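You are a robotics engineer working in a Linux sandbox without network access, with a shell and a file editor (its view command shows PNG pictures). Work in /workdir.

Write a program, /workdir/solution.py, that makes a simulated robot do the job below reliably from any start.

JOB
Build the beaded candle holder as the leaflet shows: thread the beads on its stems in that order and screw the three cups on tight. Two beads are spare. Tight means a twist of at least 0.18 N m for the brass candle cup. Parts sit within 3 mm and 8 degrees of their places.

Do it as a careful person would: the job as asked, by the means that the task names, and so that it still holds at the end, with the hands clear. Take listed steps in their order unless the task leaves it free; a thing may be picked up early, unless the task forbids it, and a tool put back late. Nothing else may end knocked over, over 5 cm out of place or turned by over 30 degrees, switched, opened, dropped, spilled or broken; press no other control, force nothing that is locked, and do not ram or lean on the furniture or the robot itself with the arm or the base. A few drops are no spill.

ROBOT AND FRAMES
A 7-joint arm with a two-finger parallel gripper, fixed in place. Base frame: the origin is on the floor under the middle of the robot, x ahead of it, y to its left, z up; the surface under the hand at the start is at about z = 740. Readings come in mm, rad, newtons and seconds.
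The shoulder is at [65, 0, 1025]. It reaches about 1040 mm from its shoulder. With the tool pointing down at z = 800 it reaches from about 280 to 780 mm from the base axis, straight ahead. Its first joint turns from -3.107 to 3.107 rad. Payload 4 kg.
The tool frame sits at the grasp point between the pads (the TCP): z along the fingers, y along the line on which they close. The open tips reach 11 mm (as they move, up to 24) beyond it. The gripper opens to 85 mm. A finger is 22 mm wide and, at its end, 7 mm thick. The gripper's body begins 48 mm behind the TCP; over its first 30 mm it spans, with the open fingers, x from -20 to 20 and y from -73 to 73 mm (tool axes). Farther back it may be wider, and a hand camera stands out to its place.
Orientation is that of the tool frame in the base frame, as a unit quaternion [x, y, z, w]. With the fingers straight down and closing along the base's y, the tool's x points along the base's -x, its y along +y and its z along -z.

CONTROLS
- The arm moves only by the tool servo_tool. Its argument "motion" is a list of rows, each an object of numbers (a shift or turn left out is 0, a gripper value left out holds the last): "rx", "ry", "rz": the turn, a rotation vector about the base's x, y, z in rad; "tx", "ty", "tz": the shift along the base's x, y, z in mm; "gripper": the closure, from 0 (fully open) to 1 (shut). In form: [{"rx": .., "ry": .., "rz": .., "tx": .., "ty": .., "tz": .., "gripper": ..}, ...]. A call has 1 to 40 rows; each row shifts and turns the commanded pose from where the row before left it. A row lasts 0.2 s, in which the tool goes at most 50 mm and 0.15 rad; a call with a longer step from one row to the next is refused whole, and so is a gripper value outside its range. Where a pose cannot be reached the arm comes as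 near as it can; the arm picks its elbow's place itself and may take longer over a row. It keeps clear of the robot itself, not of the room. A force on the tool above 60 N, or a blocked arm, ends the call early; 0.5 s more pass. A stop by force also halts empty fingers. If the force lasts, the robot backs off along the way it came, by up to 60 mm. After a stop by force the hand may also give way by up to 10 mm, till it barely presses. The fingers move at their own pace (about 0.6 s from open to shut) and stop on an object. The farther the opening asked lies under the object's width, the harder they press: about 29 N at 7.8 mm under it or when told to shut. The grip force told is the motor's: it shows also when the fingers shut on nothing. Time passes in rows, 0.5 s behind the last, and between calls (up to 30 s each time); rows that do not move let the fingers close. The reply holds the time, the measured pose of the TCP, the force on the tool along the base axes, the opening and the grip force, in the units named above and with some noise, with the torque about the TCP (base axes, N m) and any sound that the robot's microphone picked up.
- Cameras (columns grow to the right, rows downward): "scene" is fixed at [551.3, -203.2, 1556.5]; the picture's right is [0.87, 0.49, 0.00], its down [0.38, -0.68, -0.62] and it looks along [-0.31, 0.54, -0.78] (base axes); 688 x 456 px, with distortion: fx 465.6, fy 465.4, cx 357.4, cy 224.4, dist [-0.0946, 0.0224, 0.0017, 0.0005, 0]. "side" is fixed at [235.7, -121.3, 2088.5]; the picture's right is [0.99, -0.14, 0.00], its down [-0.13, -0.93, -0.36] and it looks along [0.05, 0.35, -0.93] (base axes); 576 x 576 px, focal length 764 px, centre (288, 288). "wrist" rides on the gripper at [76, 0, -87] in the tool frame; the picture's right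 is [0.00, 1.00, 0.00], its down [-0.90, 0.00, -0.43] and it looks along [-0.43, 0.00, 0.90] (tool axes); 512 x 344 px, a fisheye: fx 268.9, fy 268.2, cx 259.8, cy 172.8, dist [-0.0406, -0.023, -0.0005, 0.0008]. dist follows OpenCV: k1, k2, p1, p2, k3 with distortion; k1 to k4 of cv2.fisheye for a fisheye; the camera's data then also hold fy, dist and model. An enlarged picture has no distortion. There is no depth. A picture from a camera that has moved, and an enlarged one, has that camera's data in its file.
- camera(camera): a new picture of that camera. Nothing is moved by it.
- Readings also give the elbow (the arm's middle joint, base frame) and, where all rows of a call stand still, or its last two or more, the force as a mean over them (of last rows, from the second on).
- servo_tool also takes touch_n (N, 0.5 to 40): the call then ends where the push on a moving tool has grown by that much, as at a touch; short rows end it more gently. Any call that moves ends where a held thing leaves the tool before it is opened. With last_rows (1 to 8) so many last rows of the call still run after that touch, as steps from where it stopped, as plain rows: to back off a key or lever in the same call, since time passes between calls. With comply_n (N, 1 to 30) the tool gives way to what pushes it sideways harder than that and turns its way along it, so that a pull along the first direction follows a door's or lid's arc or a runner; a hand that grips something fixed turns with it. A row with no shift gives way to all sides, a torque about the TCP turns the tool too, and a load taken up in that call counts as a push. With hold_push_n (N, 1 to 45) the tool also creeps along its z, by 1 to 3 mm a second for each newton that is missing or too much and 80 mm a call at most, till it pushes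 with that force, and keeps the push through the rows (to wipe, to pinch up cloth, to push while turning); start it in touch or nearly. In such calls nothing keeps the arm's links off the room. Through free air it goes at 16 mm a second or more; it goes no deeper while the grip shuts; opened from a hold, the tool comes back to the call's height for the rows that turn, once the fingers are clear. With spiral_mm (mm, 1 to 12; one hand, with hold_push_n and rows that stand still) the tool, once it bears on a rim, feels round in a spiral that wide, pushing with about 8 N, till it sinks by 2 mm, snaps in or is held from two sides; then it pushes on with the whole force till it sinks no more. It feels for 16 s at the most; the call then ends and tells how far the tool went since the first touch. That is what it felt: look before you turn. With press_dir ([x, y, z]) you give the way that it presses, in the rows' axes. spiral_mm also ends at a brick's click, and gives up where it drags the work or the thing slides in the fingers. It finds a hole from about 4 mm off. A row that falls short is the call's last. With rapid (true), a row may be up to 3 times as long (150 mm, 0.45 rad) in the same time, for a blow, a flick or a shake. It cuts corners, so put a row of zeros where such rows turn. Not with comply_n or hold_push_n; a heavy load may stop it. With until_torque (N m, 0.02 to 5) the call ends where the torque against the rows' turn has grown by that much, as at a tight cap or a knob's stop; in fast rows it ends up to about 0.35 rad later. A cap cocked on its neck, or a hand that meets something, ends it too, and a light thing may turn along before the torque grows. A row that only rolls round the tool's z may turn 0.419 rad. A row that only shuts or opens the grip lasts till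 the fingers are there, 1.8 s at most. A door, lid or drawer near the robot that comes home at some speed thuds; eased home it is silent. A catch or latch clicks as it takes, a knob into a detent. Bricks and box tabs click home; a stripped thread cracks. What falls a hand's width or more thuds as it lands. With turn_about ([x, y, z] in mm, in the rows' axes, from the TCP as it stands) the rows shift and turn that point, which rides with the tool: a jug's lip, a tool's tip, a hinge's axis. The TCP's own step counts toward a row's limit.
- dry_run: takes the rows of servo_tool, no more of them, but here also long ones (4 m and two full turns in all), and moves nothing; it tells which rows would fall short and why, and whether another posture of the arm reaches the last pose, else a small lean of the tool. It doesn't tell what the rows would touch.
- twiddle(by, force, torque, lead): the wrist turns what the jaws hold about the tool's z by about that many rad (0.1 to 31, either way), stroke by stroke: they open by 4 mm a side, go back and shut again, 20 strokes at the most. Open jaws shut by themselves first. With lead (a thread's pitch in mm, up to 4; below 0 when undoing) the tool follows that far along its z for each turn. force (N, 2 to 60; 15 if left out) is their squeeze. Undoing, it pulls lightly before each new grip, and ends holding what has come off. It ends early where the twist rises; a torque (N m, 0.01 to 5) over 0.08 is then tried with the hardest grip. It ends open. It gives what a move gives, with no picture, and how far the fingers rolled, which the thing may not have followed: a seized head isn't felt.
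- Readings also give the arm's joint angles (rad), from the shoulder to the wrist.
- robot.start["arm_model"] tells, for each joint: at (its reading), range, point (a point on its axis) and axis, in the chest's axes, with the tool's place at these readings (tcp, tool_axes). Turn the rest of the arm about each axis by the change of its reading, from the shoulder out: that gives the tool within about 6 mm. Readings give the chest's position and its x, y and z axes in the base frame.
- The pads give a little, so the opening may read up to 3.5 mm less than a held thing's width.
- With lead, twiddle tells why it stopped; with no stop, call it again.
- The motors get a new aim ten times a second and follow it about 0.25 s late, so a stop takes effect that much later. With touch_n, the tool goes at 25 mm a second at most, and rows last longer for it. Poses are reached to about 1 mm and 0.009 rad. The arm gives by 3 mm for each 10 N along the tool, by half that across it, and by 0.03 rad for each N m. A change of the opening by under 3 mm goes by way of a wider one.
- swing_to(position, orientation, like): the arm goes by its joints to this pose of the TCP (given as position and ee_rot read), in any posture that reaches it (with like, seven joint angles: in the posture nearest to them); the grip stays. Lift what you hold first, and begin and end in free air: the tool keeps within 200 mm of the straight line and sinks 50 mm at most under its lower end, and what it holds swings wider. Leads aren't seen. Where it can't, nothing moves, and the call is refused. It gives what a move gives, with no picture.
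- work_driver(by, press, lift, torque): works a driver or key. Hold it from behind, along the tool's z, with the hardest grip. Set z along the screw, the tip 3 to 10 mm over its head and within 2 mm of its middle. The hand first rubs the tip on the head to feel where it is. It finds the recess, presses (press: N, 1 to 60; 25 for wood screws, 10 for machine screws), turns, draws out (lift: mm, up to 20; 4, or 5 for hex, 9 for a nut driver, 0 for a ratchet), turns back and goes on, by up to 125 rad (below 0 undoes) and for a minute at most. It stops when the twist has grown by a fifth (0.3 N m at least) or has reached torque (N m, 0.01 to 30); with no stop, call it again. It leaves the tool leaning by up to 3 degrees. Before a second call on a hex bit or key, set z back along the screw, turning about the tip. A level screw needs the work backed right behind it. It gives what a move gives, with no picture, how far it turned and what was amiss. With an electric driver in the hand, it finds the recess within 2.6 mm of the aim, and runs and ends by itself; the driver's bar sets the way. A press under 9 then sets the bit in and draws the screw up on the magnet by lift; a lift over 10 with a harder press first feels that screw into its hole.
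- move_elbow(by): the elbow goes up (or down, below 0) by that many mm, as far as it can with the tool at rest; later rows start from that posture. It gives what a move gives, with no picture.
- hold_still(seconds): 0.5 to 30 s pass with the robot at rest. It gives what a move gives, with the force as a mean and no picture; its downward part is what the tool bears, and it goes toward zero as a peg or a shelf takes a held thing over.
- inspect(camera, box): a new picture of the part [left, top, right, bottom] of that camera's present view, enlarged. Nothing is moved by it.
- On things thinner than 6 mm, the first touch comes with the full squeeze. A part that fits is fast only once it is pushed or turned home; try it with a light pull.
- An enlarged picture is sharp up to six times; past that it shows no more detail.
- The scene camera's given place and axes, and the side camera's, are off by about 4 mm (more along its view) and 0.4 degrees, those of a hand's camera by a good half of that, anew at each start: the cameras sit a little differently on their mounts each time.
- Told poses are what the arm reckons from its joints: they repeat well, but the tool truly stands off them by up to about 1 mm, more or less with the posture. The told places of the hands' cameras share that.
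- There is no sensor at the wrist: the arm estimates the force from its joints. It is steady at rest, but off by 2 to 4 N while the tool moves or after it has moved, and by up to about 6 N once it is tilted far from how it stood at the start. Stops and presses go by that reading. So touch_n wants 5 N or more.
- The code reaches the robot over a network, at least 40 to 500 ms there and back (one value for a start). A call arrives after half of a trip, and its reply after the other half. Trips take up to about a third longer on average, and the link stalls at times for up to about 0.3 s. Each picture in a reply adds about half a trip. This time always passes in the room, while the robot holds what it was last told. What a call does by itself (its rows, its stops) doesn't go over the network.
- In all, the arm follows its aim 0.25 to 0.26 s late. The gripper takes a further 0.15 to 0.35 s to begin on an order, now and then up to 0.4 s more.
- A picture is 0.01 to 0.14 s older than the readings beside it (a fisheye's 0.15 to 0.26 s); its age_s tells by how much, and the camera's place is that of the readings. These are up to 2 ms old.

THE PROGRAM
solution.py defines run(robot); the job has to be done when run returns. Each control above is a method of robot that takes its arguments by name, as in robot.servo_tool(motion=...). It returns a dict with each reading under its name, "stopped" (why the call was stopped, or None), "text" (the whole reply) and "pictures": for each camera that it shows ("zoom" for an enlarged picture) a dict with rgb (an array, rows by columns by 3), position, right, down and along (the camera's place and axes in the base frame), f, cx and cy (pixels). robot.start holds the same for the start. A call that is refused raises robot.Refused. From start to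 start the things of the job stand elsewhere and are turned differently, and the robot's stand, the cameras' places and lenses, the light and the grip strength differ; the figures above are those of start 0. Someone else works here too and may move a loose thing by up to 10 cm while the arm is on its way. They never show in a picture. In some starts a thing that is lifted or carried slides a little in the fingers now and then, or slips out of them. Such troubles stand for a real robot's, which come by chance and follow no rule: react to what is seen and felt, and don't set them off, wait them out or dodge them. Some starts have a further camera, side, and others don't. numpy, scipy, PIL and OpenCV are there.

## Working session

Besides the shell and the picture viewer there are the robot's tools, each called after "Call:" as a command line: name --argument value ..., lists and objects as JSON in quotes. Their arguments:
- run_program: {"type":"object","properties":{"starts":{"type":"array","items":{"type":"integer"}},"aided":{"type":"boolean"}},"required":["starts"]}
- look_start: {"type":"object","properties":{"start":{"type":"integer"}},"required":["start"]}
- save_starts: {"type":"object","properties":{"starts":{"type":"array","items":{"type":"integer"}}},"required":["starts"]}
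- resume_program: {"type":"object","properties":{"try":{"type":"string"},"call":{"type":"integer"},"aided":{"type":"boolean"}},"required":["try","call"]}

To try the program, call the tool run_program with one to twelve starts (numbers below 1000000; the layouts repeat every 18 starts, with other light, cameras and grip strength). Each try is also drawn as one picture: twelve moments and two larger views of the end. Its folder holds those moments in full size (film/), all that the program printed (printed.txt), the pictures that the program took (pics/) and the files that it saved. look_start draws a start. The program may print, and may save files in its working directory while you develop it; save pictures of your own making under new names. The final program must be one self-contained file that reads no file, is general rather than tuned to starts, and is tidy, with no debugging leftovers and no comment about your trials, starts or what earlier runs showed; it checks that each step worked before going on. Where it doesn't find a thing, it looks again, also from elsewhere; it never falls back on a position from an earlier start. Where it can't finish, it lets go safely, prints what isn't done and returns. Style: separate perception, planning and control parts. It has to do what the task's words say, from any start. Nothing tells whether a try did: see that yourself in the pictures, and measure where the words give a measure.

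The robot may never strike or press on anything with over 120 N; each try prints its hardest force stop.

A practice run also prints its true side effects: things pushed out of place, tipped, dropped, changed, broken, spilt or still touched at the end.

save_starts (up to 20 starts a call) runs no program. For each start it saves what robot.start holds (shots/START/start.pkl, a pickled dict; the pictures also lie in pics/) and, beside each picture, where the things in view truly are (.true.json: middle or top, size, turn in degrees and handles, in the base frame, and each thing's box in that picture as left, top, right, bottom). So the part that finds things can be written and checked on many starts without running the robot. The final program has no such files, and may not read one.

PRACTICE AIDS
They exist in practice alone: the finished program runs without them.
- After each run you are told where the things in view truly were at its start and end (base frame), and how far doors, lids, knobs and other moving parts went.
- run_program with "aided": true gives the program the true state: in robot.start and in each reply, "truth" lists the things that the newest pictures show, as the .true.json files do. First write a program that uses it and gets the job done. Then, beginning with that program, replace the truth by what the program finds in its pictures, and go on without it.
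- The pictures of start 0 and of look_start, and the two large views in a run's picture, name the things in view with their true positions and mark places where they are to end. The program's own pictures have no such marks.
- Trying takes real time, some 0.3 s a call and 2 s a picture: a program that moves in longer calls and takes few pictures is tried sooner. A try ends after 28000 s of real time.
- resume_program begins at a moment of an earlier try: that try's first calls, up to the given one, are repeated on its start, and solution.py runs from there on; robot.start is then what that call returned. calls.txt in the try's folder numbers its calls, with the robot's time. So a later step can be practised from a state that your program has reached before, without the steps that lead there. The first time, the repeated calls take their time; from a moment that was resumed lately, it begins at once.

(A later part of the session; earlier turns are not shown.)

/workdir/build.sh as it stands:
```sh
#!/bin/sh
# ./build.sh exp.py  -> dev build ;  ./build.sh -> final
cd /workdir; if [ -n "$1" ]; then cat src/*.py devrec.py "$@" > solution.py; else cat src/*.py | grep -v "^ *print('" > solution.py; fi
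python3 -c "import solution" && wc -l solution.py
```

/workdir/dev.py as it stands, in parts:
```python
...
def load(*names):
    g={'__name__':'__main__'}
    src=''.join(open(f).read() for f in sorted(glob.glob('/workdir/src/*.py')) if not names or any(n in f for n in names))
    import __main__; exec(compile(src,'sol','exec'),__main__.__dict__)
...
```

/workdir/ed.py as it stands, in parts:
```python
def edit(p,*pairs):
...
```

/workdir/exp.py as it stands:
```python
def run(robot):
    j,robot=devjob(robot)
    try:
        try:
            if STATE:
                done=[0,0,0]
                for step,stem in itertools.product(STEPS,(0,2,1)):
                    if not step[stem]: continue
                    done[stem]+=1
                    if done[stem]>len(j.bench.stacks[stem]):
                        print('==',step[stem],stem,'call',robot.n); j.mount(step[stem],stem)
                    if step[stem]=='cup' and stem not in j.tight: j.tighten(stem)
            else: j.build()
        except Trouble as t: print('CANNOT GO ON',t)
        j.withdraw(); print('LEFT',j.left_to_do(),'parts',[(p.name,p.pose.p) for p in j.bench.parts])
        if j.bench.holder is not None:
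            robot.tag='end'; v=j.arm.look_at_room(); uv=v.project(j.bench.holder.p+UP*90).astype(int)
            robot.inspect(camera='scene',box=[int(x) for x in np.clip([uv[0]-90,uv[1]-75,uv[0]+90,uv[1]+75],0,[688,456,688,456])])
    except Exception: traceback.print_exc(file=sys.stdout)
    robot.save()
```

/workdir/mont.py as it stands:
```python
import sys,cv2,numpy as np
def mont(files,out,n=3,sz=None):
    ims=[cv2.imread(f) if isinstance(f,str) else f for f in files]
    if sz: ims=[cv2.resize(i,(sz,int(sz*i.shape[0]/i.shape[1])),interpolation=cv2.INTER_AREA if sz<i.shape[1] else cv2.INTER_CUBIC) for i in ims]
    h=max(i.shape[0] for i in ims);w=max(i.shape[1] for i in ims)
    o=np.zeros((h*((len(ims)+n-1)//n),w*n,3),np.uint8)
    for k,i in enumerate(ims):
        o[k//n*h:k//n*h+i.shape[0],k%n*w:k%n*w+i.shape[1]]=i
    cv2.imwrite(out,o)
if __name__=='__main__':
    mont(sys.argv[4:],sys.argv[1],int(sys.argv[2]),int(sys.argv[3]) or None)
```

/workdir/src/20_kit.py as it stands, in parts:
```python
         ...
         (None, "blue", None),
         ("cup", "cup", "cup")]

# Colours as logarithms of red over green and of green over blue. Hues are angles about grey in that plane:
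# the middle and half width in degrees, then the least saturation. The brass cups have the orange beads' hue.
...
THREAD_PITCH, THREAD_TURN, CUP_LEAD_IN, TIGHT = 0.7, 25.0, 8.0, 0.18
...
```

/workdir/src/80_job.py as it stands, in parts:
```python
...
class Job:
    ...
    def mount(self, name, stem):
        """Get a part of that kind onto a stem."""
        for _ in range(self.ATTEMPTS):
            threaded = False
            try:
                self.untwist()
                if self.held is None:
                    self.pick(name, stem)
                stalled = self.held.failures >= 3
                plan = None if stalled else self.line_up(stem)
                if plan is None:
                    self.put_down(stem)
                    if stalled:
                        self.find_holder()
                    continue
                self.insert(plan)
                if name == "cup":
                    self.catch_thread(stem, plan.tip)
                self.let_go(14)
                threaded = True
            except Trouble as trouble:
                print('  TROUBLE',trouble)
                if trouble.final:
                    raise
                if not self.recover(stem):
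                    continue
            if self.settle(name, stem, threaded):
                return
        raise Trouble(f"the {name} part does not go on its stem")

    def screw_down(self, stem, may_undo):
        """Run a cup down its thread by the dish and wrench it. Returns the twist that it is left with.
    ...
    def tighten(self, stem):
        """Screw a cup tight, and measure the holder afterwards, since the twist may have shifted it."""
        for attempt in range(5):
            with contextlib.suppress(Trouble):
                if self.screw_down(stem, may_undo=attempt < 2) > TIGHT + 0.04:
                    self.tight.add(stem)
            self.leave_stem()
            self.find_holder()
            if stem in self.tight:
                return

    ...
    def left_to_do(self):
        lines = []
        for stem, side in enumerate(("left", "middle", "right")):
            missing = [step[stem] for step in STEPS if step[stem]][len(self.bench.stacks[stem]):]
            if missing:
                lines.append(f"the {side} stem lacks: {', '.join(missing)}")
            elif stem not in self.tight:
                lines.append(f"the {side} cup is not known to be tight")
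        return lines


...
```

View /workdir/v/a.png

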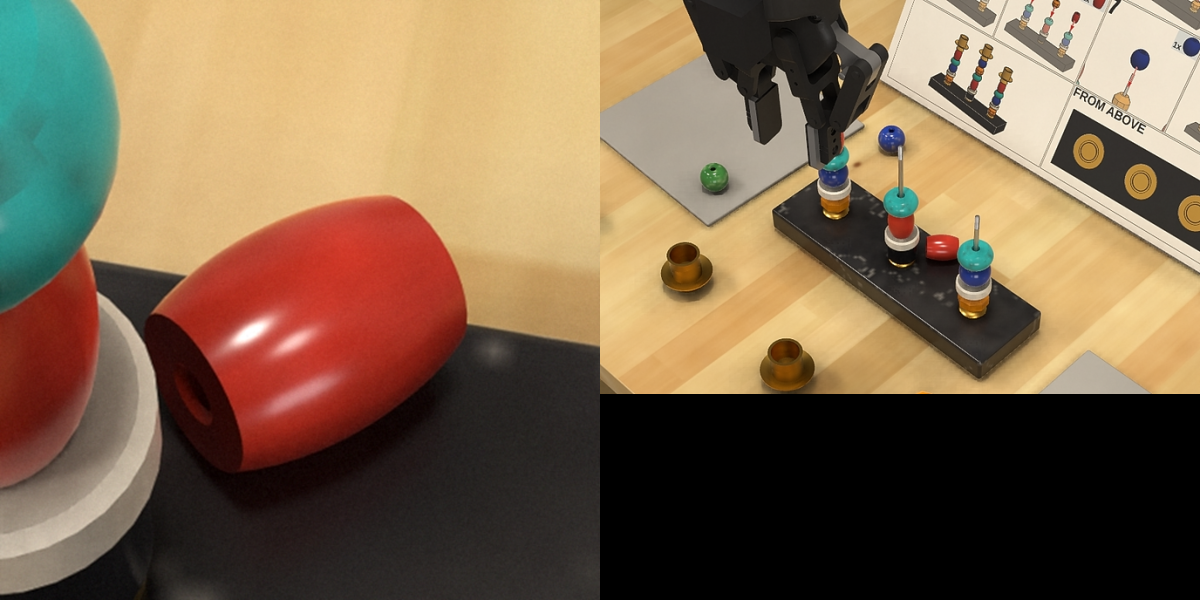

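```bash
cd /workdir && rm -rf src_v6 && cp -r src src_v6 && ./build.sh && awk 'length>120{print FILENAME": "FNR}' solution.py; grep -n "print(" solution.py; python3 -m pyflakes solution.py 2>&1 | head; sed -n 1,85p solution.py; python3 - <<'EOF'
import ast,re,collections
src=open('/workdir/solution.py').read(); t=ast.parse(src)
words=collections.Counter(re.findall(r'[A-Za-z_]\w*',src))
for n in ast.walk(t):
    if isinstance(n,(ast.FunctionDef,ast.ClassDef)) and words[n.name]<2: print('unused def',n.name)
    if isinstance(n,ast.Name) and isinstance(n.ctx,ast.Store) and words[n.id]<2: print('unused',n.id)
    if isinstance(n,ast.Attribute) and isinstance(n.ctx,ast.Store) and words[n.attr]<2: print('unused attr',n.attr)
    if isinstance(n,ast.alias) and words[(n.asname or n.name)]<2: print('unused import',n.name)
    if isinstance(n,ast.FunctionDef):
        st={x.id for x in ast.walk(n) if isinstance(x,ast.Name) and isinstance(x.ctx,ast.Store)}|{a.arg for a in n.args.args}
        ld={x.id for x in ast.walk(n) if isinstance(x,ast.Name) and isinstance(x.ctx,ast.Load)}
        if st-ld-{'_','self'}: print(n.name,st-ld-{'_','self'})
EOF
```

```text
2299 solution.py
2296:        print(f"Cannot go on: {trouble}.")
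2299:    print(f"Not done: {'; '.join(left)}." if left else "The candle holder is built and its cups are tight.")
python3.13: No module named pyflakes
"""Build the beaded candle holder: thread sixteen beads on three stems and screw on three cups.

Lengths are in mm, angles in rad, forces in N; places are in the robot's base frame.
The file has five parts: the kit, perception, planning, control and the job itself.
"""
import contextlib
import copy
import itertools
from dataclasses import dataclass, field, replace

import cv2
import numpy as np
from scipy import ndimage
from scipy.optimize import least_squares, minimize
from scipy.spatial.transform import Rotation

UP = np.array([0.0, 0.0, 1.0])
deg = np.radians


def unit(v):
    v = np.asarray(v, float)
    return v / (np.linalg.norm(v, axis=-1, keepdims=True) + 1e-12)


def wrap(angle):
    return (angle + np.pi) % (2 * np.pi) - np.pi


def heading(azimuth):
    return np.array([np.cos(azimuth), np.sin(azimuth), 0.0])


def azimuth_of(v):
    return float(np.arctan2(v[1], v[0]))


def turn(rotvec):
    return Rotation.from_rotvec(rotvec).as_matrix()


def angle_between(a, b):
    return float(np.arccos(np.clip(unit(a) @ unit(b), -1, 1)))


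def swing(a, b):
    """The smallest rotation that takes direction a to direction b."""
    normal = np.cross(a, b)
    if np.linalg.norm(normal) < 1e-9:
        normal = np.cross(a, [0.6, 0.8, 0.0])
    return turn(unit(normal) * angle_between(a, b))


def flat_distance(a, b):
    return float(np.hypot(a[0] - b[0], a[1] - b[1]))


@dataclass
class Pose:
    """A place p and axes R (as columns)."""
    p: np.ndarray
    R: np.ndarray = field(default_factory=lambda: np.eye(3))

    @property
    def axis(self):
        return self.R[:, 2]

    def to_world(self, points):
        return np.asarray(points) @ self.R.T + self.p

    def to_local(self, points):
        return (np.asarray(points) - self.p) @ self.R

    def __matmul__(self, other):
        return Pose(self.to_world(other.p), self.R @ other.R)

    def inverse(self):
        return Pose(-self.R.T @ self.p, self.R.T)

    def shifted(self, by):
        return Pose(self.p + by, self.R)


# ======================================================================================
# The kit
unused def run
unused def __matmul__
```

```bash
cd /workdir && python3 - <<'EOF'
from ed import edit
edit('src/80_job.py',
('''                print('  TROUBLE',trouble)
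                if trouble.final:
                    raise
''','''                if trouble.final:
                    raise
                print(f"Looking again: {trouble}.")
'''),
('''                if self.screw_down(stem, may_undo=attempt < 2) > TIGHT + 0.04:
                    self.tight.add(stem)
''','''                if (twist := self.screw_down(stem, may_undo=attempt < 2)) > TIGHT + 0.04:
                    self.tight.add(stem)
                    print(f"The {STEM_NAMES[stem]} cup is tightened to {twist:.2f} N m.")
'''),
('''enumerate(("left", "middle", "right")):''','''enumerate(STEM_NAMES):'''))
edit('src/20_kit.py',('''         ("cup", "cup", "cup")]
''','''         ("cup", "cup", "cup")]
STEM_NAMES = ("left", "middle", "right")
'''))
EOF
./build.sh && cp solution.py final_v2.py
```

```text
2302 solution.py
```

Call:
run_program --starts '[118,119,120,121,122,123,124,125,126,127]'

```text
start 118: the program ran to its end; ended at 1247 s after 528 calls; force stops 0; side effects: none; picture: runs/053_start118/film.png
truly, at the start (base frame, mm): orange bicone bead middle [597.0, 131.0, 751.0], turned 125.0 degrees; white disc bead middle [93.0, 763.0, 749.0], turned -120.0 degrees; blue round bead middle [359.0, 682.0, 751.0], turned 102.0 degrees; teal wheel bead middle [278.0, 687.0, 753.0], turned 43.0 degrees; red barrel bead middle [326.0, 263.0, 754.0], turned -81.0 degrees; black drum bead middle [-41.0, 652.0, 750.0], turned -74.0 degrees; white disc bead middle [734.0, 259.0, 745.0], turned -97.0 degrees; red barrel bead middle [319.0, 434.0, 754.0], turned -97.0 degrees; teal wheel bead middle [497.0, 153.0, 750.0], turned -180.0 degrees; orange bicone bead middle [178.0, 396.0, 751.0], turned 113.0 degrees; blue round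 bead middle [225.0, 439.0, 751.0], turned -36.0 degrees; orange bicone bead middle [383.0, 356.0, 751.0], turned 137.0 degrees; white disc bead middle [370.0, 230.0, 745.0], turned 148.0 degrees; blue round bead middle [539.0, 519.0, 751.0], turned 110.0 degrees; teal wheel bead middle [422.0, 597.0, 748.0], turned -20.0 degrees; red barrel bead middle [665.0, 365.0, 754.0], turned -123.0 degrees
truly, at the end (base frame, mm): orange bicone bead middle [304.0, 568.0, 781.0], turned 154.0 degrees; white disc bead middle [366.0, 509.0, 795.0], turned 162.0 degrees; blue round bead middle [366.0, 510.0, 878.0], turned 117.0 degrees; teal wheel bead middle [366.0, 510.0, 836.0], turned 11.0 degrees; red barrel bead middle [366.0, 510.0, 814.0], turned -76.0 degrees; black drum bead middle [366.0, 509.0, 780.0], turned -133.0 degrees; white disc bead middle [428.0, 450.0, 798.0], turned -66.0 degrees; red barrel bead middle [427.0, 450.0, 856.0], turned -66.0 degrees; teal wheel bead middle [305.0, 568.0, 834.0], turned 166.0 degrees; orange bicone bead middle [427.0, 450.0, 781.0], turned 76.0 degrees; blue round bead middle [304.0, 568.0, 814.0], turned -100.0 degrees; orange bicone bead middle [366.0, 510.0, 855.0], turned 149.0 degrees; white disc bead middle [305.0, 568.0, 798.0], turned -169.0 degrees; blue round bead middle [427.0, 450.0, 814.0], turned 108.0 degrees; teal wheel bead middle [427.0, 450.0, 834.0], turned -34.0 degrees; red barrel bead middle [305.0, 568.0, 856.0], turned -108.0 degrees
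The left cup is tightened to 0.39 N m.
The right cup is tightened to 0.44 N m.
The middle cup is tightened to 0.40 N m.
The candle holder is built and its cups are tight.

start 119: the program ran to its end; ended at 1151 s after 537 calls; force stops 0; side effects: none; picture: runs/053_start119/film.png
truly, at the start (base frame, mm): orange bicone bead middle [279.0, 238.0, 751.0], turned 163.0 degrees; white disc bead middle [212.0, 450.0, 745.0], turned 152.0 degrees; blue round bead middle [-27.0, 522.0, 751.0], turned -151.0 degrees; teal wheel bead middle [150.0, 409.0, 748.0], turned 90.0 degrees; red barrel bead middle [714.0, 161.0, 754.0], turned 54.0 degrees; black drum bead middle [235.0, 578.0, 755.0], turned -53.0 degrees; white disc bead middle [600.0, 367.0, 745.0], turned -72.0 degrees; red barrel bead middle [275.0, 652.0, 754.0], turned 152.0 degrees; teal wheel bead middle [521.0, 28.0, 748.0], turned -141.0 degrees; orange bicone bead middle [278.0, 835.0, 751.0], turned -171.0 degrees; blue round bead middle [336.0, 345.0, 751.0], turned 73.0 degrees; orange bicone bead middle [405.0, 298.0, 751.0], turned -113.0 degrees; white disc bead middle [354.0, 179.0, 745.0], turned 17.0 degrees; blue round bead middle [516.0, 295.0, 756.0], turned 177.0 degrees; teal wheel bead middle [329.0, 267.0, 748.0], turned -91.0 degrees; red barrel bead middle [566.0, 342.0, 751.0], turned 144.0 degrees
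truly, at the end (base frame, mm): orange bicone bead middle [428.0, 378.0, 781.0], turned 129.0 degrees; white disc bead middle [308.0, 499.0, 798.0], turned 124.0 degrees; blue round bead middle [428.0, 378.0, 814.0], turned 144.0 degrees; teal wheel bead middle [428.0, 378.0, 834.0], turned 54.0 degrees; red barrel bead middle [368.0, 439.0, 814.0], turned 70.0 degrees; black drum bead middle [368.0, 439.0, 780.0], turned -72.0 degrees; white disc bead middle [368.0, 438.0, 795.0], turned -57.0 degrees; red barrel bead middle [309.0, 499.0, 856.0], turned 120.0 degrees; teal wheel bead middle [368.0, 439.0, 836.0], turned -102.0 degrees; orange bicone bead middle [368.0, 438.0, 855.0], turned 125.0 degrees; blue round bead middle [368.0, 439.0, 878.0], turned -18.0 degrees; orange bicone bead middle [308.0, 500.0, 781.0], turned -108.0 degrees; white disc bead middle [427.0, 379.0, 798.0], turned 36.0 degrees; blue round bead middle [308.0, 499.0, 814.0], turned -171.0 degrees; teal wheel bead middle [309.0, 499.0, 834.0], turned -93.0 degrees; red barrel bead middle [428.0, 379.0, 856.0], turned 18.0 degrees
The left cup is tightened to 0.36 N m.
The right cup is tightened to 0.54 N m.
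The middle cup is tightened to 0.48 N m.
The candle holder is built and its cups are tight.

start 120: the program ran to its end; ended at 1328 s after 558 calls; force stops 0; side effects: none; picture: runs/053_start120/film.png
truly, at the start (base frame, mm): orange bicone bead middle [393.0, 571.0, 751.0], turned -32.0 degrees; white disc bead middle [45.0, 506.0, 745.0], turned -114.0 degrees; blue round bead middle [282.0, 323.0, 751.0], turned 135.0 degrees; teal wheel bead middle [97.0, 405.0, 748.0], turned 129.0 degrees; red barrel bead middle [639.0, 88.0, 754.0], turned -160.0 degrees; black drum bead middle [173.0, 344.0, 750.0], turned 129.0 degrees; white disc bead middle [724.0, 276.0, 745.0], turned 78.0 degrees; red barrel bead middle [284.0, 574.0, 754.0], turned -41.0 degrees; teal wheel bead middle [580.0, 419.0, 748.0], turned 73.0 degrees; orange bicone bead middle [357.0, 612.0, 751.0], turned 135.0 degrees; blue round bead middle [314.0, 364.0, 751.0], turned 167.0 degrees; orange bicone bead middle [334.0, 141.0, 751.0], turned -125.0 degrees; white disc bead middle [614.0, 214.0, 750.0], turned -87.0 degrees; blue round bead middle [523.0, 110.0, 756.0], turned 96.0 degrees; teal wheel bead middle [596.0, 12.0, 748.0], turned -150.0 degrees; red barrel bead middle [476.0, 443.0, 754.0], turned -112.0 degrees
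truly, at the end (base frame, mm): orange bicone bead middle [428.0, 378.0, 781.0], turned -49.0 degrees; white disc bead middle [308.0, 498.0, 798.0], turned -161.0 degrees; blue round bead middle [429.0, 378.0, 814.0], turned 125.0 degrees; teal wheel bead middle [428.0, 378.0, 834.0], turned 80.0 degrees; red barrel bead middle [308.0, 498.0, 856.0], turned -131.0 degrees; black drum bead middle [369.0, 438.0, 780.0], turned 101.0 degrees; white disc bead middle [368.0, 438.0, 795.0], turned 95.0 degrees; red barrel bead middle [428.0, 378.0, 856.0], turned -103.0 degrees; teal wheel bead middle [369.0, 438.0, 836.0], turned 76.0 degrees; orange bicone bead middle [308.0, 498.0, 781.0], turned 90.0 degrees; blue round bead middle [368.0, 438.0, 878.0], turned 106.0 degrees; orange bicone bead middle [368.0, 438.0, 855.0], turned -110.0 degrees; white disc bead middle [428.0, 378.0, 798.0], turned -56.0 degrees; blue round bead middle [308.0, 498.0, 814.0], turned 121.0 degrees; teal wheel bead middle [308.0, 499.0, 834.0], turned -105.0 degrees; red barrel bead middle [369.0, 438.0, 814.0], turned -108.0 degrees
Looking again: the white part is no longer where it was.
The left cup is tightened to 0.38 N m.
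The right cup is tightened to 0.36 N m.
Looking again: stopped in row 5: the held thing left the tool; the commanded pose is now the measured one.
The middle cup is tightened to 0.36 N m.
The candle holder is built and its cups are tight.

start 121: the program ran to its end; ended at 1173 s after 533 calls; force stops 0; side effects: none; picture: runs/053_start121/film.png
truly, at the start (base frame, mm): orange bicone bead middle [631.0, 386.0, 751.0], turned -2.0 degrees; white disc bead middle [422.0, 570.0, 745.0], turned -76.0 degrees; blue round bead middle [235.0, 326.0, 751.0], turned 31.0 degrees; teal wheel bead middle [71.0, 795.0, 748.0], turned 23.0 degrees; red barrel bead middle [304.0, 296.0, 754.0], turned 143.0 degrees; black drum bead middle [160.0, 464.0, 750.0], turned -72.0 degrees; white disc bead middle [695.0, 264.0, 750.0], turned 89.0 degrees; red barrel bead middle [10.0, 569.0, 754.0], turned 60.0 degrees; teal wheel bead middle [576.0, 60.0, 748.0], turned -139.0 degrees; orange bicone bead middle [383.0, 645.0, 751.0], turned -121.0 degrees; blue round bead middle [346.0, 688.0, 751.0], turned -85.0 degrees; orange bicone bead middle [474.0, 516.0, 751.0], turned 125.0 degrees; white disc bead middle [588.0, 233.0, 750.0], turned -29.0 degrees; blue round bead middle [407.0, 273.0, 751.0], turned 31.0 degrees; teal wheel bead middle [550.0, 439.0, 748.0], turned 55.0 degrees; red barrel bead middle [713.0, 347.0, 754.0], turned 27.0 degrees
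truly, at the end (base frame, mm): orange bicone bead middle [344.0, 534.0, 781.0], turned 0.0 degrees; white disc bead middle [343.0, 534.0, 798.0], turned 119.0 degrees; blue round bead middle [463.0, 414.0, 814.0], turned 13.0 degrees; teal wheel bead middle [404.0, 474.0, 836.0], turned -19.0 degrees; red barrel bead middle [344.0, 534.0, 856.0], turned 142.0 degrees; black drum bead middle [403.0, 474.0, 780.0], turned -101.0 degrees; white disc bead middle [403.0, 474.0, 795.0], turned 124.0 degrees; red barrel bead middle [404.0, 474.0, 814.0], turned 7.0 degrees; teal wheel bead middle [464.0, 414.0, 834.0], turned -108.0 degrees; orange bicone bead middle [403.0, 474.0, 855.0], turned -150.0 degrees; blue round bead middle [403.0, 474.0, 878.0], turned -101.0 degrees; orange bicone bead middle [463.0, 414.0, 781.0], turned 120.0 degrees; white disc bead middle [463.0, 414.0, 798.0], turned -7.0 degrees; blue round bead middle [343.0, 534.0, 814.0], turned 0.0 degrees; teal wheel bead middle [343.0, 534.0, 834.0], turned 54.0 degrees; red barrel bead middle [463.0, 414.0, 856.0], turned 40.0 degrees
Looking again: the teal part is no longer where it was.
The left cup is tightened to 0.44 N m.
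The right cup is tightened to 0.53 N m.
The middle cup is tightened to 0.38 N m.
The candle holder is built and its cups are tight.

start 122: the program ran to its end; ended at 1173 s after 537 calls; force stops 0; side effects: none; picture: runs/053_start122/film.png
truly, at the start (base frame, mm): orange bicone bead middle [509.0, 500.0, 751.0], turned -7.0 degrees; white disc bead middle [142.0, 433.0, 745.0], turned -46.0 degrees; blue round bead middle [231.0, 817.0, 753.0], turned 126.0 degrees; teal wheel bead middle [209.0, 719.0, 753.0], turned 22.0 degrees; red barrel bead middle [298.0, 634.0, 754.0], turned -22.0 degrees; black drum bead middle [16.0, 744.0, 755.0], turned 71.0 degrees; white disc bead middle [383.0, 137.0, 745.0], turned 63.0 degrees; red barrel bead middle [43.0, 473.0, 754.0], turned 41.0 degrees; teal wheel bead middle [682.0, 292.0, 748.0], turned -84.0 degrees; orange bicone bead middle [11.0, 580.0, 751.0], turned 108.0 degrees; blue round bead middle [53.0, 707.0, 756.0], turned 126.0 degrees; orange bicone bead middle [453.0, 408.0, 756.0], turned 82.0 degrees; white disc bead middle [288.0, 329.0, 745.0], turned -157.0 degrees; blue round bead middle [177.0, 342.0, 751.0], turned 34.0 degrees; teal wheel bead middle [482.0, 96.0, 748.0], turned -149.0 degrees; red barrel bead middle [374.0, 291.0, 759.0], turned -97.0 degrees
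truly, at the end (base frame, mm): orange bicone bead middle [298.0, 509.0, 855.0], turned -12.0 degrees; white disc bead middle [237.0, 569.0, 798.0], turned -83.0 degrees; blue round bead middle [298.0, 509.0, 878.0], turned -152.0 degrees; teal wheel bead middle [297.0, 509.0, 836.0], turned -13.0 degrees; red barrel bead middle [237.0, 569.0, 856.0], turned -55.0 degrees; black drum bead middle [297.0, 509.0, 780.0], turned 31.0 degrees; white disc bead middle [297.0, 509.0, 795.0], turned 76.0 degrees; red barrel bead middle [297.0, 509.0, 814.0], turned -12.0 degrees; teal wheel bead middle [357.0, 449.0, 834.0], turned -72.0 degrees; orange bicone bead middle [357.0, 449.0, 781.0], turned 56.0 degrees; blue round bead middle [237.0, 569.0, 814.0], turned 77.0 degrees; orange bicone bead middle [237.0, 569.0, 781.0], turned 74.0 degrees; white disc bead middle [357.0, 449.0, 798.0], turned -166.0 degrees; blue round bead middle [357.0, 449.0, 814.0], turned 58.0 degrees; teal wheel bead middle [237.0, 569.0, 834.0], turned -122.0 degrees; red barrel bead middle [357.0, 449.0, 856.0], turned -100.0 degrees
Looking again: the blue part is no longer where it was.
The left cup is tightened to 0.44 N m.
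The right cup is tightened to 0.50 N m.
The middle cup is tightened to 0.38 N m.
The candle holder is built and its cups are tight.

start 123: the program ran to its end; ended at 1128 s after 535 calls; force stops 0; side effects: none; picture: runs/053_start123/film.png
truly, at the start (base frame, mm): orange bicone bead middle [711.0, 333.0, 751.0], turned 102.0 degrees; white disc bead middle [298.0, 302.0, 745.0], turned -145.0 degrees; blue round bead middle [169.0, 429.0, 751.0], turned -14.0 degrees; teal wheel bead middle [9.0, 520.0, 748.0], turned -142.0 degrees; red barrel bead middle [390.0, 179.0, 751.0], turned 142.0 degrees; black drum bead middle [14.0, 704.0, 750.0], turned 104.0 degrees; white disc bead middle [357.0, 286.0, 745.0], turned 24.0 degrees; red barrel bead middle [277.0, 811.0, 754.0], turned -66.0 degrees; teal wheel bead middle [516.0, 20.0, 748.0], turned -47.0 degrees; orange bicone bead middle [198.0, 336.0, 751.0], turned 148.0 degrees; blue round bead middle [-32.0, 605.0, 751.0], turned -69.0 degrees; orange bicone bead middle [253.0, 266.0, 751.0], turned 61.0 degrees; white disc bead middle [352.0, 156.0, 745.0], turned 170.0 degrees; blue round bead middle [416.0, 99.0, 751.0], turned -128.0 degrees; teal wheel bead middle [559.0, 156.0, 753.0], turned 117.0 degrees; red barrel bead middle [747.0, 156.0, 754.0], turned -44.0 degrees
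truly, at the end (base frame, mm): orange bicone bead middle [428.0, 378.0, 781.0], turned 122.0 degrees; white disc bead middle [308.0, 498.0, 798.0], turned -148.0 degrees; blue round bead middle [428.0, 379.0, 814.0], turned -50.0 degrees; teal wheel bead middle [368.0, 438.0, 836.0], turned 179.0 degrees; red barrel bead middle [368.0, 438.0, 814.0], turned 171.0 degrees; black drum bead middle [368.0, 439.0, 780.0], turned 55.0 degrees; white disc bead middle [428.0, 378.0, 798.0], turned 23.0 degrees; red barrel bead middle [428.0, 378.0, 856.0], turned -52.0 degrees; teal wheel bead middle [428.0, 379.0, 834.0], turned -4.0 degrees; orange bicone bead middle [309.0, 499.0, 781.0], turned 124.0 degrees; blue round bead middle [368.0, 439.0, 878.0], turned -130.0 degrees; orange bicone bead middle [368.0, 438.0, 855.0], turned 45.0 degrees; white disc bead middle [368.0, 439.0, 795.0], turned -170.0 degrees; blue round bead middle [308.0, 498.0, 814.0], turned -104.0 degrees; teal wheel bead middle [308.0, 498.0, 834.0], turned 145.0 degrees; red barrel bead middle [308.0, 499.0, 856.0], turned -14.0 degrees
The left cup is tightened to 0.55 N m.
The right cup is tightened to 0.38 N m.
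The middle cup is tightened to 0.43 N m.
The candle holder is built and its cups are tight.

start 124: the program ran to its end; ended at 1240 s after 530 calls; force stops 0; side effects: none; picture: runs/053_start124/film.png
truly, at the start (base frame, mm): orange bicone bead middle [236.0, 279.0, 751.0], turned -116.0 degrees; white disc bead middle [64.0, 533.0, 750.0], turned 169.0 degrees; blue round bead middle [3.0, 706.0, 751.0], turned -72.0 degrees; teal wheel bead middle [210.0, 598.0, 753.0], turned -73.0 degrees; red barrel bead middle [549.0, 173.0, 759.0], turned -127.0 degrees; black drum bead middle [163.0, 365.0, 750.0], turned 150.0 degrees; white disc bead middle [357.0, 288.0, 745.0], turned 93.0 degrees; red barrel bead middle [-4.0, 518.0, 754.0], turned 134.0 degrees; teal wheel bead middle [380.0, 133.0, 748.0], turned 51.0 degrees; orange bicone bead middle [368.0, 637.0, 751.0], turned 38.0 degrees; blue round bead middle [76.0, 466.0, 751.0], turned -104.0 degrees; orange bicone bead middle [606.0, 92.0, 751.0], turned -136.0 degrees; white disc bead middle [479.0, 165.0, 750.0], turned 11.0 degrees; blue round bead middle [299.0, 244.0, 751.0], turned -153.0 degrees; teal wheel bead middle [633.0, 48.0, 748.0], turned -142.0 degrees; red barrel bead middle [667.0, 111.0, 754.0], turned 28.0 degrees
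truly, at the end (base frame, mm): orange bicone bead middle [427.0, 378.0, 781.0], turned -120.0 degrees; white disc bead middle [368.0, 438.0, 795.0], turned 143.0 degrees; blue round bead middle [427.0, 377.0, 814.0], turned -122.0 degrees; teal wheel bead middle [308.0, 498.0, 834.0], turned -102.0 degrees; red barrel bead middle [367.0, 438.0, 814.0], turned -106.0 degrees; black drum bead middle [368.0, 438.0, 780.0], turned 129.0 degrees; white disc bead middle [427.0, 377.0, 798.0], turned 95.0 degrees; red barrel bead middle [428.0, 378.0, 856.0], turned 87.0 degrees; teal wheel bead middle [368.0, 438.0, 836.0], turned 64.0 degrees; orange bicone bead middle [307.0, 498.0, 781.0], turned 23.0 degrees; blue round bead middle [308.0, 498.0, 814.0], turned -146.0 degrees; orange bicone bead middle [368.0, 438.0, 855.0], turned -105.0 degrees; white disc bead middle [308.0, 498.0, 798.0], turned 39.0 degrees; blue round bead middle [368.0, 438.0, 878.0], turned -154.0 degrees; teal wheel bead middle [428.0, 378.0, 834.0], turned -81.0 degrees; red barrel bead middle [308.0, 498.0, 856.0], turned 55.0 degrees
The left cup is tightened to 0.56 N m.
The right cup is tightened to 0.31 N m.
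The middle cup is tightened to 0.36 N m.
The candle holder is built and its cups are tight.

start 125: the program ran to its end; ended at 1306 s after 536 calls; force stops 0; side effects: none; picture: runs/053_start125/film.png
truly, at the start (base frame, mm): orange bicone bead middle [491.0, 113.0, 756.0], turned 99.0 degrees; white disc bead middle [-41.0, 774.0, 745.0], turned -63.0 degrees; blue round bead middle [416.0, 505.0, 751.0], turned -24.0 degrees; teal wheel bead middle [-101.0, 675.0, 748.0], turned 116.0 degrees; red barrel bead middle [350.0, 357.0, 754.0], turned -47.0 degrees; black drum bead middle [33.0, 684.0, 755.0], turned -9.0 degrees; white disc bead middle [464.0, 260.0, 750.0], turned -20.0 degrees; red barrel bead middle [-47.0, 573.0, 754.0], turned -99.0 degrees; teal wheel bead middle [375.0, 139.0, 748.0], turned -19.0 degrees; orange bicone bead middle [4.0, 745.0, 751.0], turned -35.0 degrees; blue round bead middle [177.0, 798.0, 751.0], turned 77.0 degrees; orange bicone bead middle [576.0, 328.0, 751.0], turned 133.0 degrees; white disc bead middle [679.0, 147.0, 745.0], turned -160.0 degrees; blue round bead middle [333.0, 191.0, 751.0], turned 88.0 degrees; teal wheel bead middle [477.0, 479.0, 748.0], turned -29.0 degrees; red barrel bead middle [258.0, 336.0, 754.0], turned -84.0 degrees
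truly, at the end (base frame, mm): orange bicone bead middle [273.0, 534.0, 781.0], turned 113.0 degrees; white disc bead middle [333.0, 474.0, 795.0], turned -124.0 degrees; blue round bead middle [273.0, 535.0, 814.0], turned -38.0 degrees; teal wheel bead middle [273.0, 535.0, 834.0], turned 54.0 degrees; red barrel bead middle [393.0, 414.0, 856.0], turned -34.0 degrees; black drum bead middle [333.0, 474.0, 780.0], turned -62.0 degrees; white disc bead middle [392.0, 414.0, 798.0], turned -8.0 degrees; red barrel bead middle [333.0, 474.0, 814.0], turned -163.0 degrees; teal wheel bead middle [332.0, 474.0, 836.0], turned -8.0 degrees; orange bicone bead middle [333.0, 475.0, 855.0], turned -80.0 degrees; blue round bead middle [392.0, 414.0, 814.0], turned 80.0 degrees; orange bicone bead middle [392.0, 414.0, 781.0], turned 130.0 degrees; white disc bead middle [274.0, 535.0, 798.0], turned -128.0 degrees; blue round bead middle [333.0, 475.0, 878.0], turned 146.0 degrees; teal wheel bead middle [392.0, 413.0, 834.0], turned -33.0 degrees; red barrel bead middle [273.0, 535.0, 856.0], turned -72.0 degrees
Looking again: the orange part is no longer where it was.
The left cup is tightened to 0.56 N m.
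The right cup is tightened to 0.47 N m.
The middle cup is tightened to 0.37 N m.
The candle holder is built and its cups are tight.

start 126: the program ran to its end; ended at 1374 s after 602 calls; force stops 0; side effects: none; picture: runs/053_start126/film.png
truly, at the start (base frame, mm): orange bicone bead middle [281.0, 344.0, 751.0], turned 22.0 degrees; white disc bead middle [232.0, 678.0, 750.0], turned 116.0 degrees; blue round bead middle [125.0, 379.0, 751.0], turned 150.0 degrees; teal wheel bead middle [-65.0, 660.0, 748.0], turned -27.0 degrees; red barrel bead middle [287.0, 253.0, 754.0], turned -98.0 degrees; black drum bead middle [54.0, 724.0, 755.0], turned 71.0 degrees; white disc bead middle [623.0, 233.0, 745.0], turned 174.0 degrees; red barrel bead middle [138.0, 439.0, 754.0], turned 135.0 degrees; teal wheel bead middle [576.0, 138.0, 748.0], turned 131.0 degrees; orange bicone bead middle [198.0, 396.0, 751.0], turned 176.0 degrees; blue round bead middle [179.0, 700.0, 756.0], turned -155.0 degrees; orange bicone bead middle [468.0, 473.0, 751.0], turned -136.0 degrees; white disc bead middle [386.0, 144.0, 745.0], turned -176.0 degrees; blue round bead middle [448.0, 254.0, 756.0], turned -29.0 degrees; teal wheel bead middle [470.0, 105.0, 748.0], turned -137.0 degrees; red barrel bead middle [246.0, 453.0, 754.0], turned -145.0 degrees
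truly, at the end (base frame, mm): orange bicone bead middle [384.0, 438.0, 781.0], turned 19.0 degrees; white disc bead middle [320.0, 495.0, 795.0], turned 85.0 degrees; blue round bead middle [384.0, 438.0, 814.0], turned 129.0 degrees; teal wheel bead middle [321.0, 494.0, 836.0], turned -79.0 degrees; red barrel bead middle [256.0, 551.0, 856.0], turned -98.0 degrees; black drum bead middle [320.0, 495.0, 780.0], turned 36.0 degrees; white disc bead middle [256.0, 550.0, 798.0], turned -150.0 degrees; red barrel bead middle [320.0, 494.0, 814.0], turned 91.0 degrees; teal wheel bead middle [256.0, 551.0, 834.0], turned 165.0 degrees; orange bicone bead middle [256.0, 550.0, 781.0], turned 155.0 degrees; blue round bead middle [320.0, 494.0, 878.0], turned 178.0 degrees; orange bicone bead middle [320.0, 494.0, 855.0], turned -133.0 degrees; white disc bead middle [384.0, 438.0, 798.0], turned -162.0 degrees; blue round bead middle [256.0, 551.0, 814.0], turned -7.0 degrees; teal wheel bead middle [384.0, 438.0, 834.0], turned -103.0 degrees; red barrel bead middle [384.0, 438.0, 856.0], turned -114.0 degrees
The left cup is tightened to 0.40 N m.
The right cup is tightened to 0.51 N m.
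Looking again: the stem missed the hole of the cup part.
The middle cup is tightened to 0.52 N m.
The candle holder is built and its cups are tight.

start 127: the program ran to its end; ended at 1140 s after 526 calls; force stops 0; side effects: none; picture: runs/053_start127/film.png
truly, at the start (base frame, mm): orange bicone bead middle [581.0, 437.0, 751.0], turned 37.0 degrees; white disc bead middle [278.0, 640.0, 745.0], turned 53.0 degrees; blue round bead middle [140.0, 601.0, 756.0], turned 101.0 degrees; teal wheel bead middle [311.0, 598.0, 748.0], turned 147.0 degrees; red barrel bead middle [688.0, 273.0, 754.0], turned -98.0 degrees; black drum bead middle [-20.0, 700.0, 750.0], turned 137.0 degrees; white disc bead middle [414.0, 509.0, 745.0], turned -37.0 degrees; red barrel bead middle [94.0, 459.0, 754.0], turned -171.0 degrees; teal wheel bead middle [364.0, 263.0, 748.0], turned 164.0 degrees; orange bicone bead middle [320.0, 305.0, 751.0], turned 132.0 degrees; blue round bead middle [37.0, 483.0, 751.0], turned 165.0 degrees; orange bicone bead middle [560.0, 184.0, 756.0], turned 4.0 degrees; white disc bead middle [674.0, 360.0, 745.0], turned -108.0 degrees; blue round bead middle [204.0, 319.0, 751.0], turned 138.0 degrees; teal wheel bead middle [396.0, 129.0, 748.0], turned 64.0 degrees; red barrel bead middle [686.0, 144.0, 754.0], turned 87.0 degrees
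truly, at the end (base frame, mm): orange bicone bead middle [308.0, 499.0, 781.0], turned 26.0 degrees; white disc bead middle [368.0, 439.0, 795.0], turned 15.0 degrees; blue round bead middle [308.0, 499.0, 814.0], turned 55.0 degrees; teal wheel bead middle [368.0, 438.0, 836.0], turned 127.0 degrees; red barrel bead middle [428.0, 378.0, 856.0], turned -82.0 degrees; black drum bead middle [368.0, 438.0, 780.0], turned 96.0 degrees; white disc bead middle [308.0, 499.0, 798.0], turned -65.0 degrees; red barrel bead middle [308.0, 499.0, 856.0], turned 144.0 degrees; teal wheel bead middle [428.0, 378.0, 834.0], turned 164.0 degrees; orange bicone bead middle [368.0, 438.0, 855.0], turned 84.0 degrees; blue round bead middle [427.0, 378.0, 814.0], turned 98.0 degrees; orange bicone bead middle [428.0, 378.0, 781.0], turned 32.0 degrees; white disc bead middle [427.0, 378.0, 798.0], turned -97.0 degrees; blue round bead middle [368.0, 438.0, 878.0], turned -178.0 degrees; teal wheel bead middle [308.0, 498.0, 834.0], turned 94.0 degrees; red barrel bead middle [368.0, 439.0, 814.0], turned 125.0 degrees
The left cup is tightened to 0.38 N m.
The right cup is tightened to 0.36 N m.
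The middle cup is tightened to 0.38 N m.
The candle holder is built and its cups are tight.
```

```bash
cd /workdir && ls runs/053_start118/ runs/053_start118/film; python3 -c "
import cv2; print(cv2.imread('runs/053_start118/film.png').shape)"; cat runs/053_start126/calls.txt | sed -n 470,602p | awk '{printf "%s %s %s | ", $1,$2,$4}'
```

```text
runs/053_start118/:
calls.txt
film
film.png
pics
printed.txt
solution.py

runs/053_start118/film:
00_0s.png
01_35s.png
02_74s.png
03_119s.png
04_169s.png
05_241s.png
06_374s.png
07_524s.png
08_730s.png
09_900s.png
10_1087s.png
11_1247s.png
(1000, 1280, 3)
470 983.7 inspect | 471 986.5 servo_tool | 472 986.7 inspect | 473 993.2 servo_tool | 474 993.4 inspect | 475 997.7 servo_tool | 476 998.0 inspect | 477 1000.9 servo_tool | 478 1001.1 inspect | 479 1005.2 servo_tool | 480 1005.4 inspect | 481 1008.6 servo_tool | 482 1008.9 inspect | 483 1011.7 servo_tool | 484 1012.0 inspect | 485 1016.0 servo_tool | 486 1016.2 inspect | 487 1019.1 servo_tool | 488 1022.4 servo_tool | 489 1073.3 twiddle | 490 1076.1 servo_tool | 491 1092.5 twiddle | 492 1094.8 servo_tool | 493 1096.8 servo_tool | 494 1098.1 servo_tool | 495 1099.5 servo_tool | 496 1100.7 servo_tool | 497 1102.0 servo_tool | 498 1103.3 servo_tool | 499 1104.6 servo_tool | 500 1106.0 servo_tool | 501 1107.8 servo_tool | 502 1109.0 servo_tool | 503 1110.5 servo_tool | 504 1111.8 servo_tool | 505 1113.1 servo_tool | 506 1114.4 servo_tool | 507 1115.7 servo_tool | 508 1117.0 servo_tool | 509 1118.3 servo_tool | 510 1120.0 servo_tool | 511 1121.2 servo_tool | 512 1122.5 servo_tool | 513 1123.8 servo_tool | 514 1125.1 servo_tool | 515 1126.4 servo_tool | 516 1127.7 servo_tool | 517 1129.4 servo_tool | 518 1131.1 servo_tool | 519 1133.6 move_elbow | 520 1133.8 inspect | 521 1136.6 servo_tool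 | 522 1136.8 inspect | 523 1139.9 servo_tool | 524 1140.1 inspect | 525 1142.9 servo_tool | 526 1143.1 inspect | 527 1145.6 servo_tool | 528 1145.8 inspect | 529 1148.6 servo_tool | 530 1148.8 inspect | 531 1153.8 servo_tool | 532 1154.0 camera | 533 1154.5 inspect | 534 1155.9 servo_tool | 535 1159.2 servo_tool | 536 1161.0 servo_tool | 537 1162.7 servo_tool | 538 1162.9 inspect | 539 1167.2 servo_tool | 540 1167.4 inspect | 541 1169.7 servo_tool | 542 1171.8 servo_tool | 543 1172.0 inspect | 544 1173.3 hold_still | 545 1174.6 servo_tool | 546 1177.1 servo_tool | 547 1177.3 inspect | 548 1179.6 servo_tool | 549 1182.3 servo_tool | 550 1182.5 inspect | 551 1216.8 twiddle | 552 1218.2 servo_tool | 553 1219.7 servo_tool | 554 1221.3 servo_tool | 555 1222.6 servo_tool | 556 1224.2 move_elbow | 557 1224.4 inspect | 558 1226.2 servo_tool | 559 1229.6 servo_tool | 560 1280.2 twiddle | 561 1283.4 servo_tool | 562 1315.0 twiddle | 563 1316.8 servo_tool | 564 1318.7 servo_tool | 565 1320.0 servo_tool | 566 1321.5 servo_tool | 567 1322.8 servo_tool | 568 1324.1 servo_tool | 569 1325.4 servo_tool | 570 1326.7 servo_tool | 571 1328.0 servo_tool | 572 1329.8 servo_tool | 573 1331.1 servo_tool | 574 1332.4 servo_tool | 575 1333.7 servo_tool | 576 1335.0 servo_tool | 577 1336.3 servo_tool | 578 1337.6 servo_tool | 579 1338.9 servo_tool | 580 1340.2 servo_tool | 581 1341.5 servo_tool | 582 1342.8 servo_tool | 583 1344.1 servo_tool | 584 1345.3 servo_tool | 585 1346.7 servo_tool | 586 1348.1 servo_tool | 587 1349.4 servo_tool | 588 1351.1 servo_tool | 589 1353.0 servo_tool | 590 1355.0 move_elbow | 591 1355.2 inspect | 592 1358.1 servo_tool | 593 1358.3 inspect | 594 1361.4 servo_tool | 595 1361.6 inspect | 596 1364.5 servo_tool | 597 1364.7 inspect | 598 1367.6 servo_tool | 599 1367.8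 inspect | 600 1370.7 servo_tool | 601 1370.9 inspect | 602 1373.7 servo_tool | 
```

View /workdir/runs/053_start126/film.png

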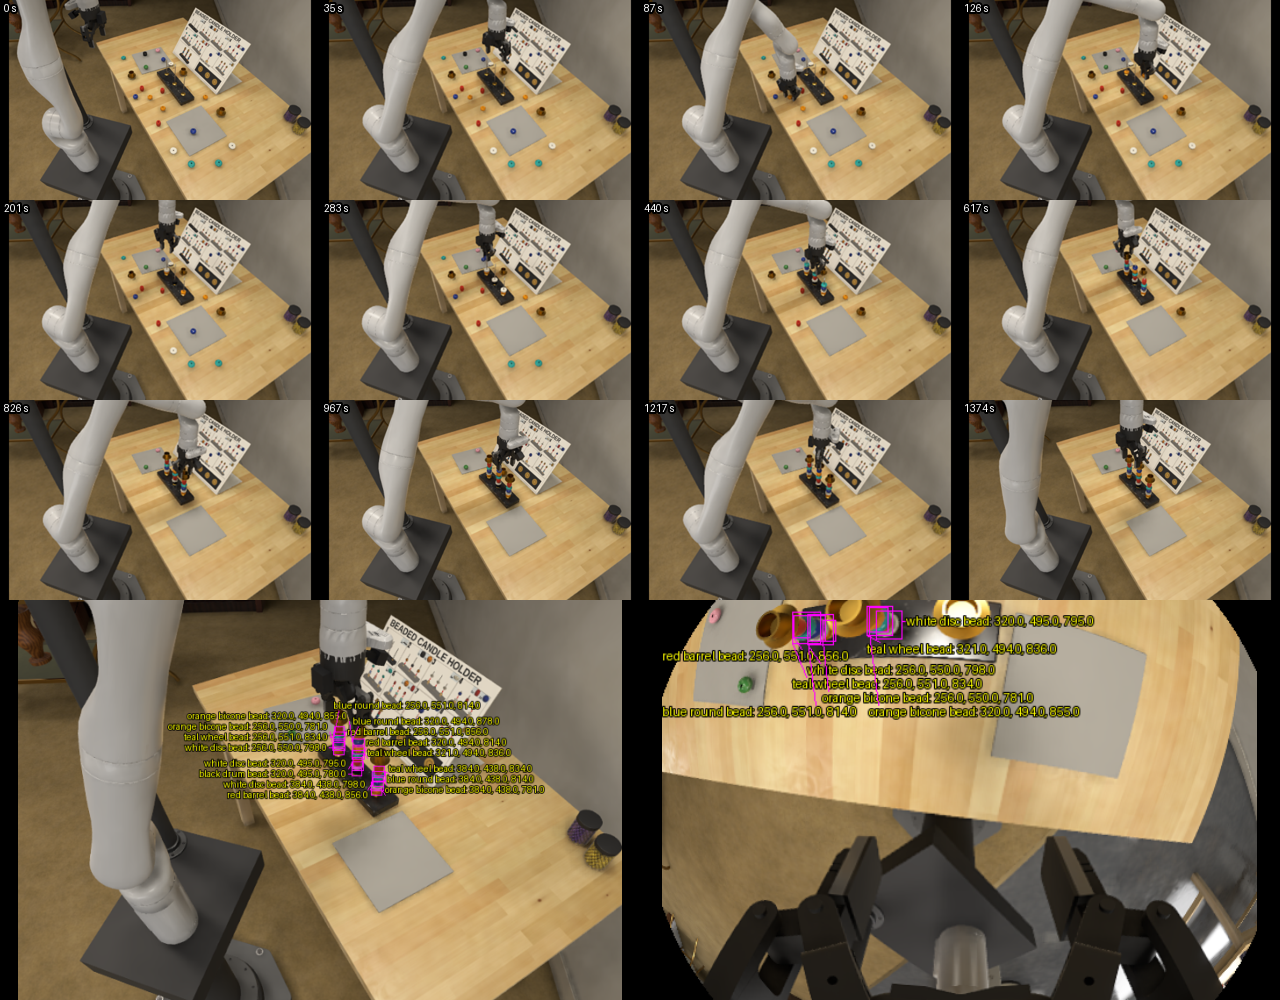

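```bash
cd /workdir && python3 - <<'EOF'
import cv2,glob,json,numpy as np
print(cv2.imread(sorted(glob.glob('runs/053_start126/film/*'))[-1]).shape)
print(sorted(glob.glob('runs/053_start126/pics/*'))[-14:])
import pickle
from dev import *
load()
for r in ('runs/050_start18',):
    S=pickle.load(open(r+'/states.pkl','rb')); print(S[60]['holder'][0],S[60]['tips'])
# where the hand stood for the zooms of the tightening checks
for f in sorted(glob.glob('runs/053_start126/pics/*_zoom.json'),key=lambda f:int(f.split('/')[-1][:3]))[-62:]:
    j=json.load(open(f)); print(f[-13:-10],np.round(j['position']),end=' | ')
EOF
```

```text
(400, 640, 3)
['runs/053_start126/pics/614_zoom.json', 'runs/053_start126/pics/614_zoom.png', 'runs/053_start126/pics/650_zoom.json', 'runs/053_start126/pics/650_zoom.png', 'runs/053_start126/pics/652_zoom.json', 'runs/053_start126/pics/652_zoom.png', 'runs/053_start126/pics/654_zoom.json', 'runs/053_start126/pics/654_zoom.png', 'runs/053_start126/pics/656_zoom.json', 'runs/053_start126/pics/656_zoom.png', 'runs/053_start126/pics/658_zoom.json', 'runs/053_start126/pics/658_zoom.png', 'runs/053_start126/pics/660_zoom.json', 'runs/053_start126/pics/660_zoom.png']
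[297.81 508.97 740.  ] [array([237.77, 569.  , 880.  ]), array([297.81, 508.97, 900.  ]), array([357.9 , 448.86, 880.  ])]
381 [ 329.  578. 1052.] | 384 [ 49. 592. 921.] | 389 [ 48. 594. 910.] | 391 [ 277.  608. 1024.] | 395 [ 290.  621. 1003.] | 403 [ 260.  640. 1033.] | 440 [ 329.  577. 1041.] | 442 [ 370.  529. 1041.] | 444 [ 260.  641. 1046.] | 446 [ 307.  598. 1046.] | 448 [ 398.  511. 1021.] | 450 [ 431.  457. 1021.] | 453 [606. 454. 920.] | 458 [609. 448. 908.] | 460 [ 397.  490. 1023.] | 463 [ 410.  502. 1002.] | 471 [ 399.  512. 1032.] | 483 [ 330.  577. 1041.] | 486 [ 371.  529. 1042.] | 488 [ 266.  578. 1042.] | 490 [ 224.  528. 1042.] | 494 [ 360.  466. 1042.] | 496 [ 260.  642. 1047.] | 498 [ 307.  599. 1047.] | 500 [ 196.  633. 1047.] | 502 [ 163.  579. 1047.] | 504 [ 305.  534. 1047.] | 506 [ 399.  511. 1047.] | 508 [ 432.  457. 1047.] | 510 [ 335.  520. 1046.] | 512 [ 287.  478. 1046.] | 514 [ 412.  396. 1046.] | 519 [ 339.  574. 1041.] | 521 [ 379.  523. 1042.] | 523 [ 274.  574. 1042.] | 525 [ 233.  526. 1042.] | 527 [ 367.  461. 1042.] | 529 [ 262.  630. 1047.] | 531 [ 309.  588. 1047.] | 533 [ 199.  623. 1047.] | 535 [ 415.  514. 1047.] | 537 [ 446.  460. 1047.] | 539 [ 351.  525. 1047.] | 576 [ 354.  561. 1042.] | 578 [ 393.  510. 1042.] | 580 [ 281.  622. 1046.] | 582 [ 326.  577. 1047.] | 584 [ 428.  498. 1047.] | 586 [ 459.  443. 1047.] | 589 [313. 698. 921.] | 594 [314. 697. 910.] | 596 [ 358.  537. 1044.] | 599 [ 369.  551. 1029.] | 603 [ 318.  550. 1044.] | 606 [ 316.  568. 1023.] | 614 [ 355.  561. 1053.] | 650 [ 356.  561. 1066.] | 652 [ 394.  510. 1067.] | 654 [ 282.  622. 1046.] | 656 [ 327.  576. 1047.] | 658 [ 428.  499. 1046.] | 660 [ 460.  442. 1046.] | 
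```

```bash
cd /workdir && P=runs/053_start126/pics; python3 mont.py v/a.png 6 300 $P/{458,460,463,471,483,486,488,496,506,508,510,519,535,537,539,576,584,586}_zoom.png; sed -n 440,470p runs/053_start126/calls.txt | awk '{printf "%s %s %s | ", $1,$2,$4}'
```

```text
440 923.6 move_elbow | 441 923.8 inspect | 442 928.1 servo_tool | 443 928.4 inspect | 444 931.2 servo_tool | 445 931.5 inspect | 446 935.5 servo_tool | 447 935.7 inspect | 448 938.6 servo_tool | 449 938.8 inspect | 450 945.3 servo_tool | 451 945.6 inspect | 452 949.3 servo_tool | 453 949.5 inspect | 454 952.4 servo_tool | 455 952.6 inspect | 456 956.6 servo_tool | 457 956.9 inspect | 458 959.8 servo_tool | 459 960.0 inspect | 460 966.5 servo_tool | 461 966.6 inspect | 462 967.0 camera | 463 972.1 servo_tool | 464 972.4 camera | 465 976.0 servo_tool | 466 976.2 inspect | 467 979.1 servo_tool | 468 979.4 inspect | 469 983.5 servo_tool | 470 983.7 inspect | 
```

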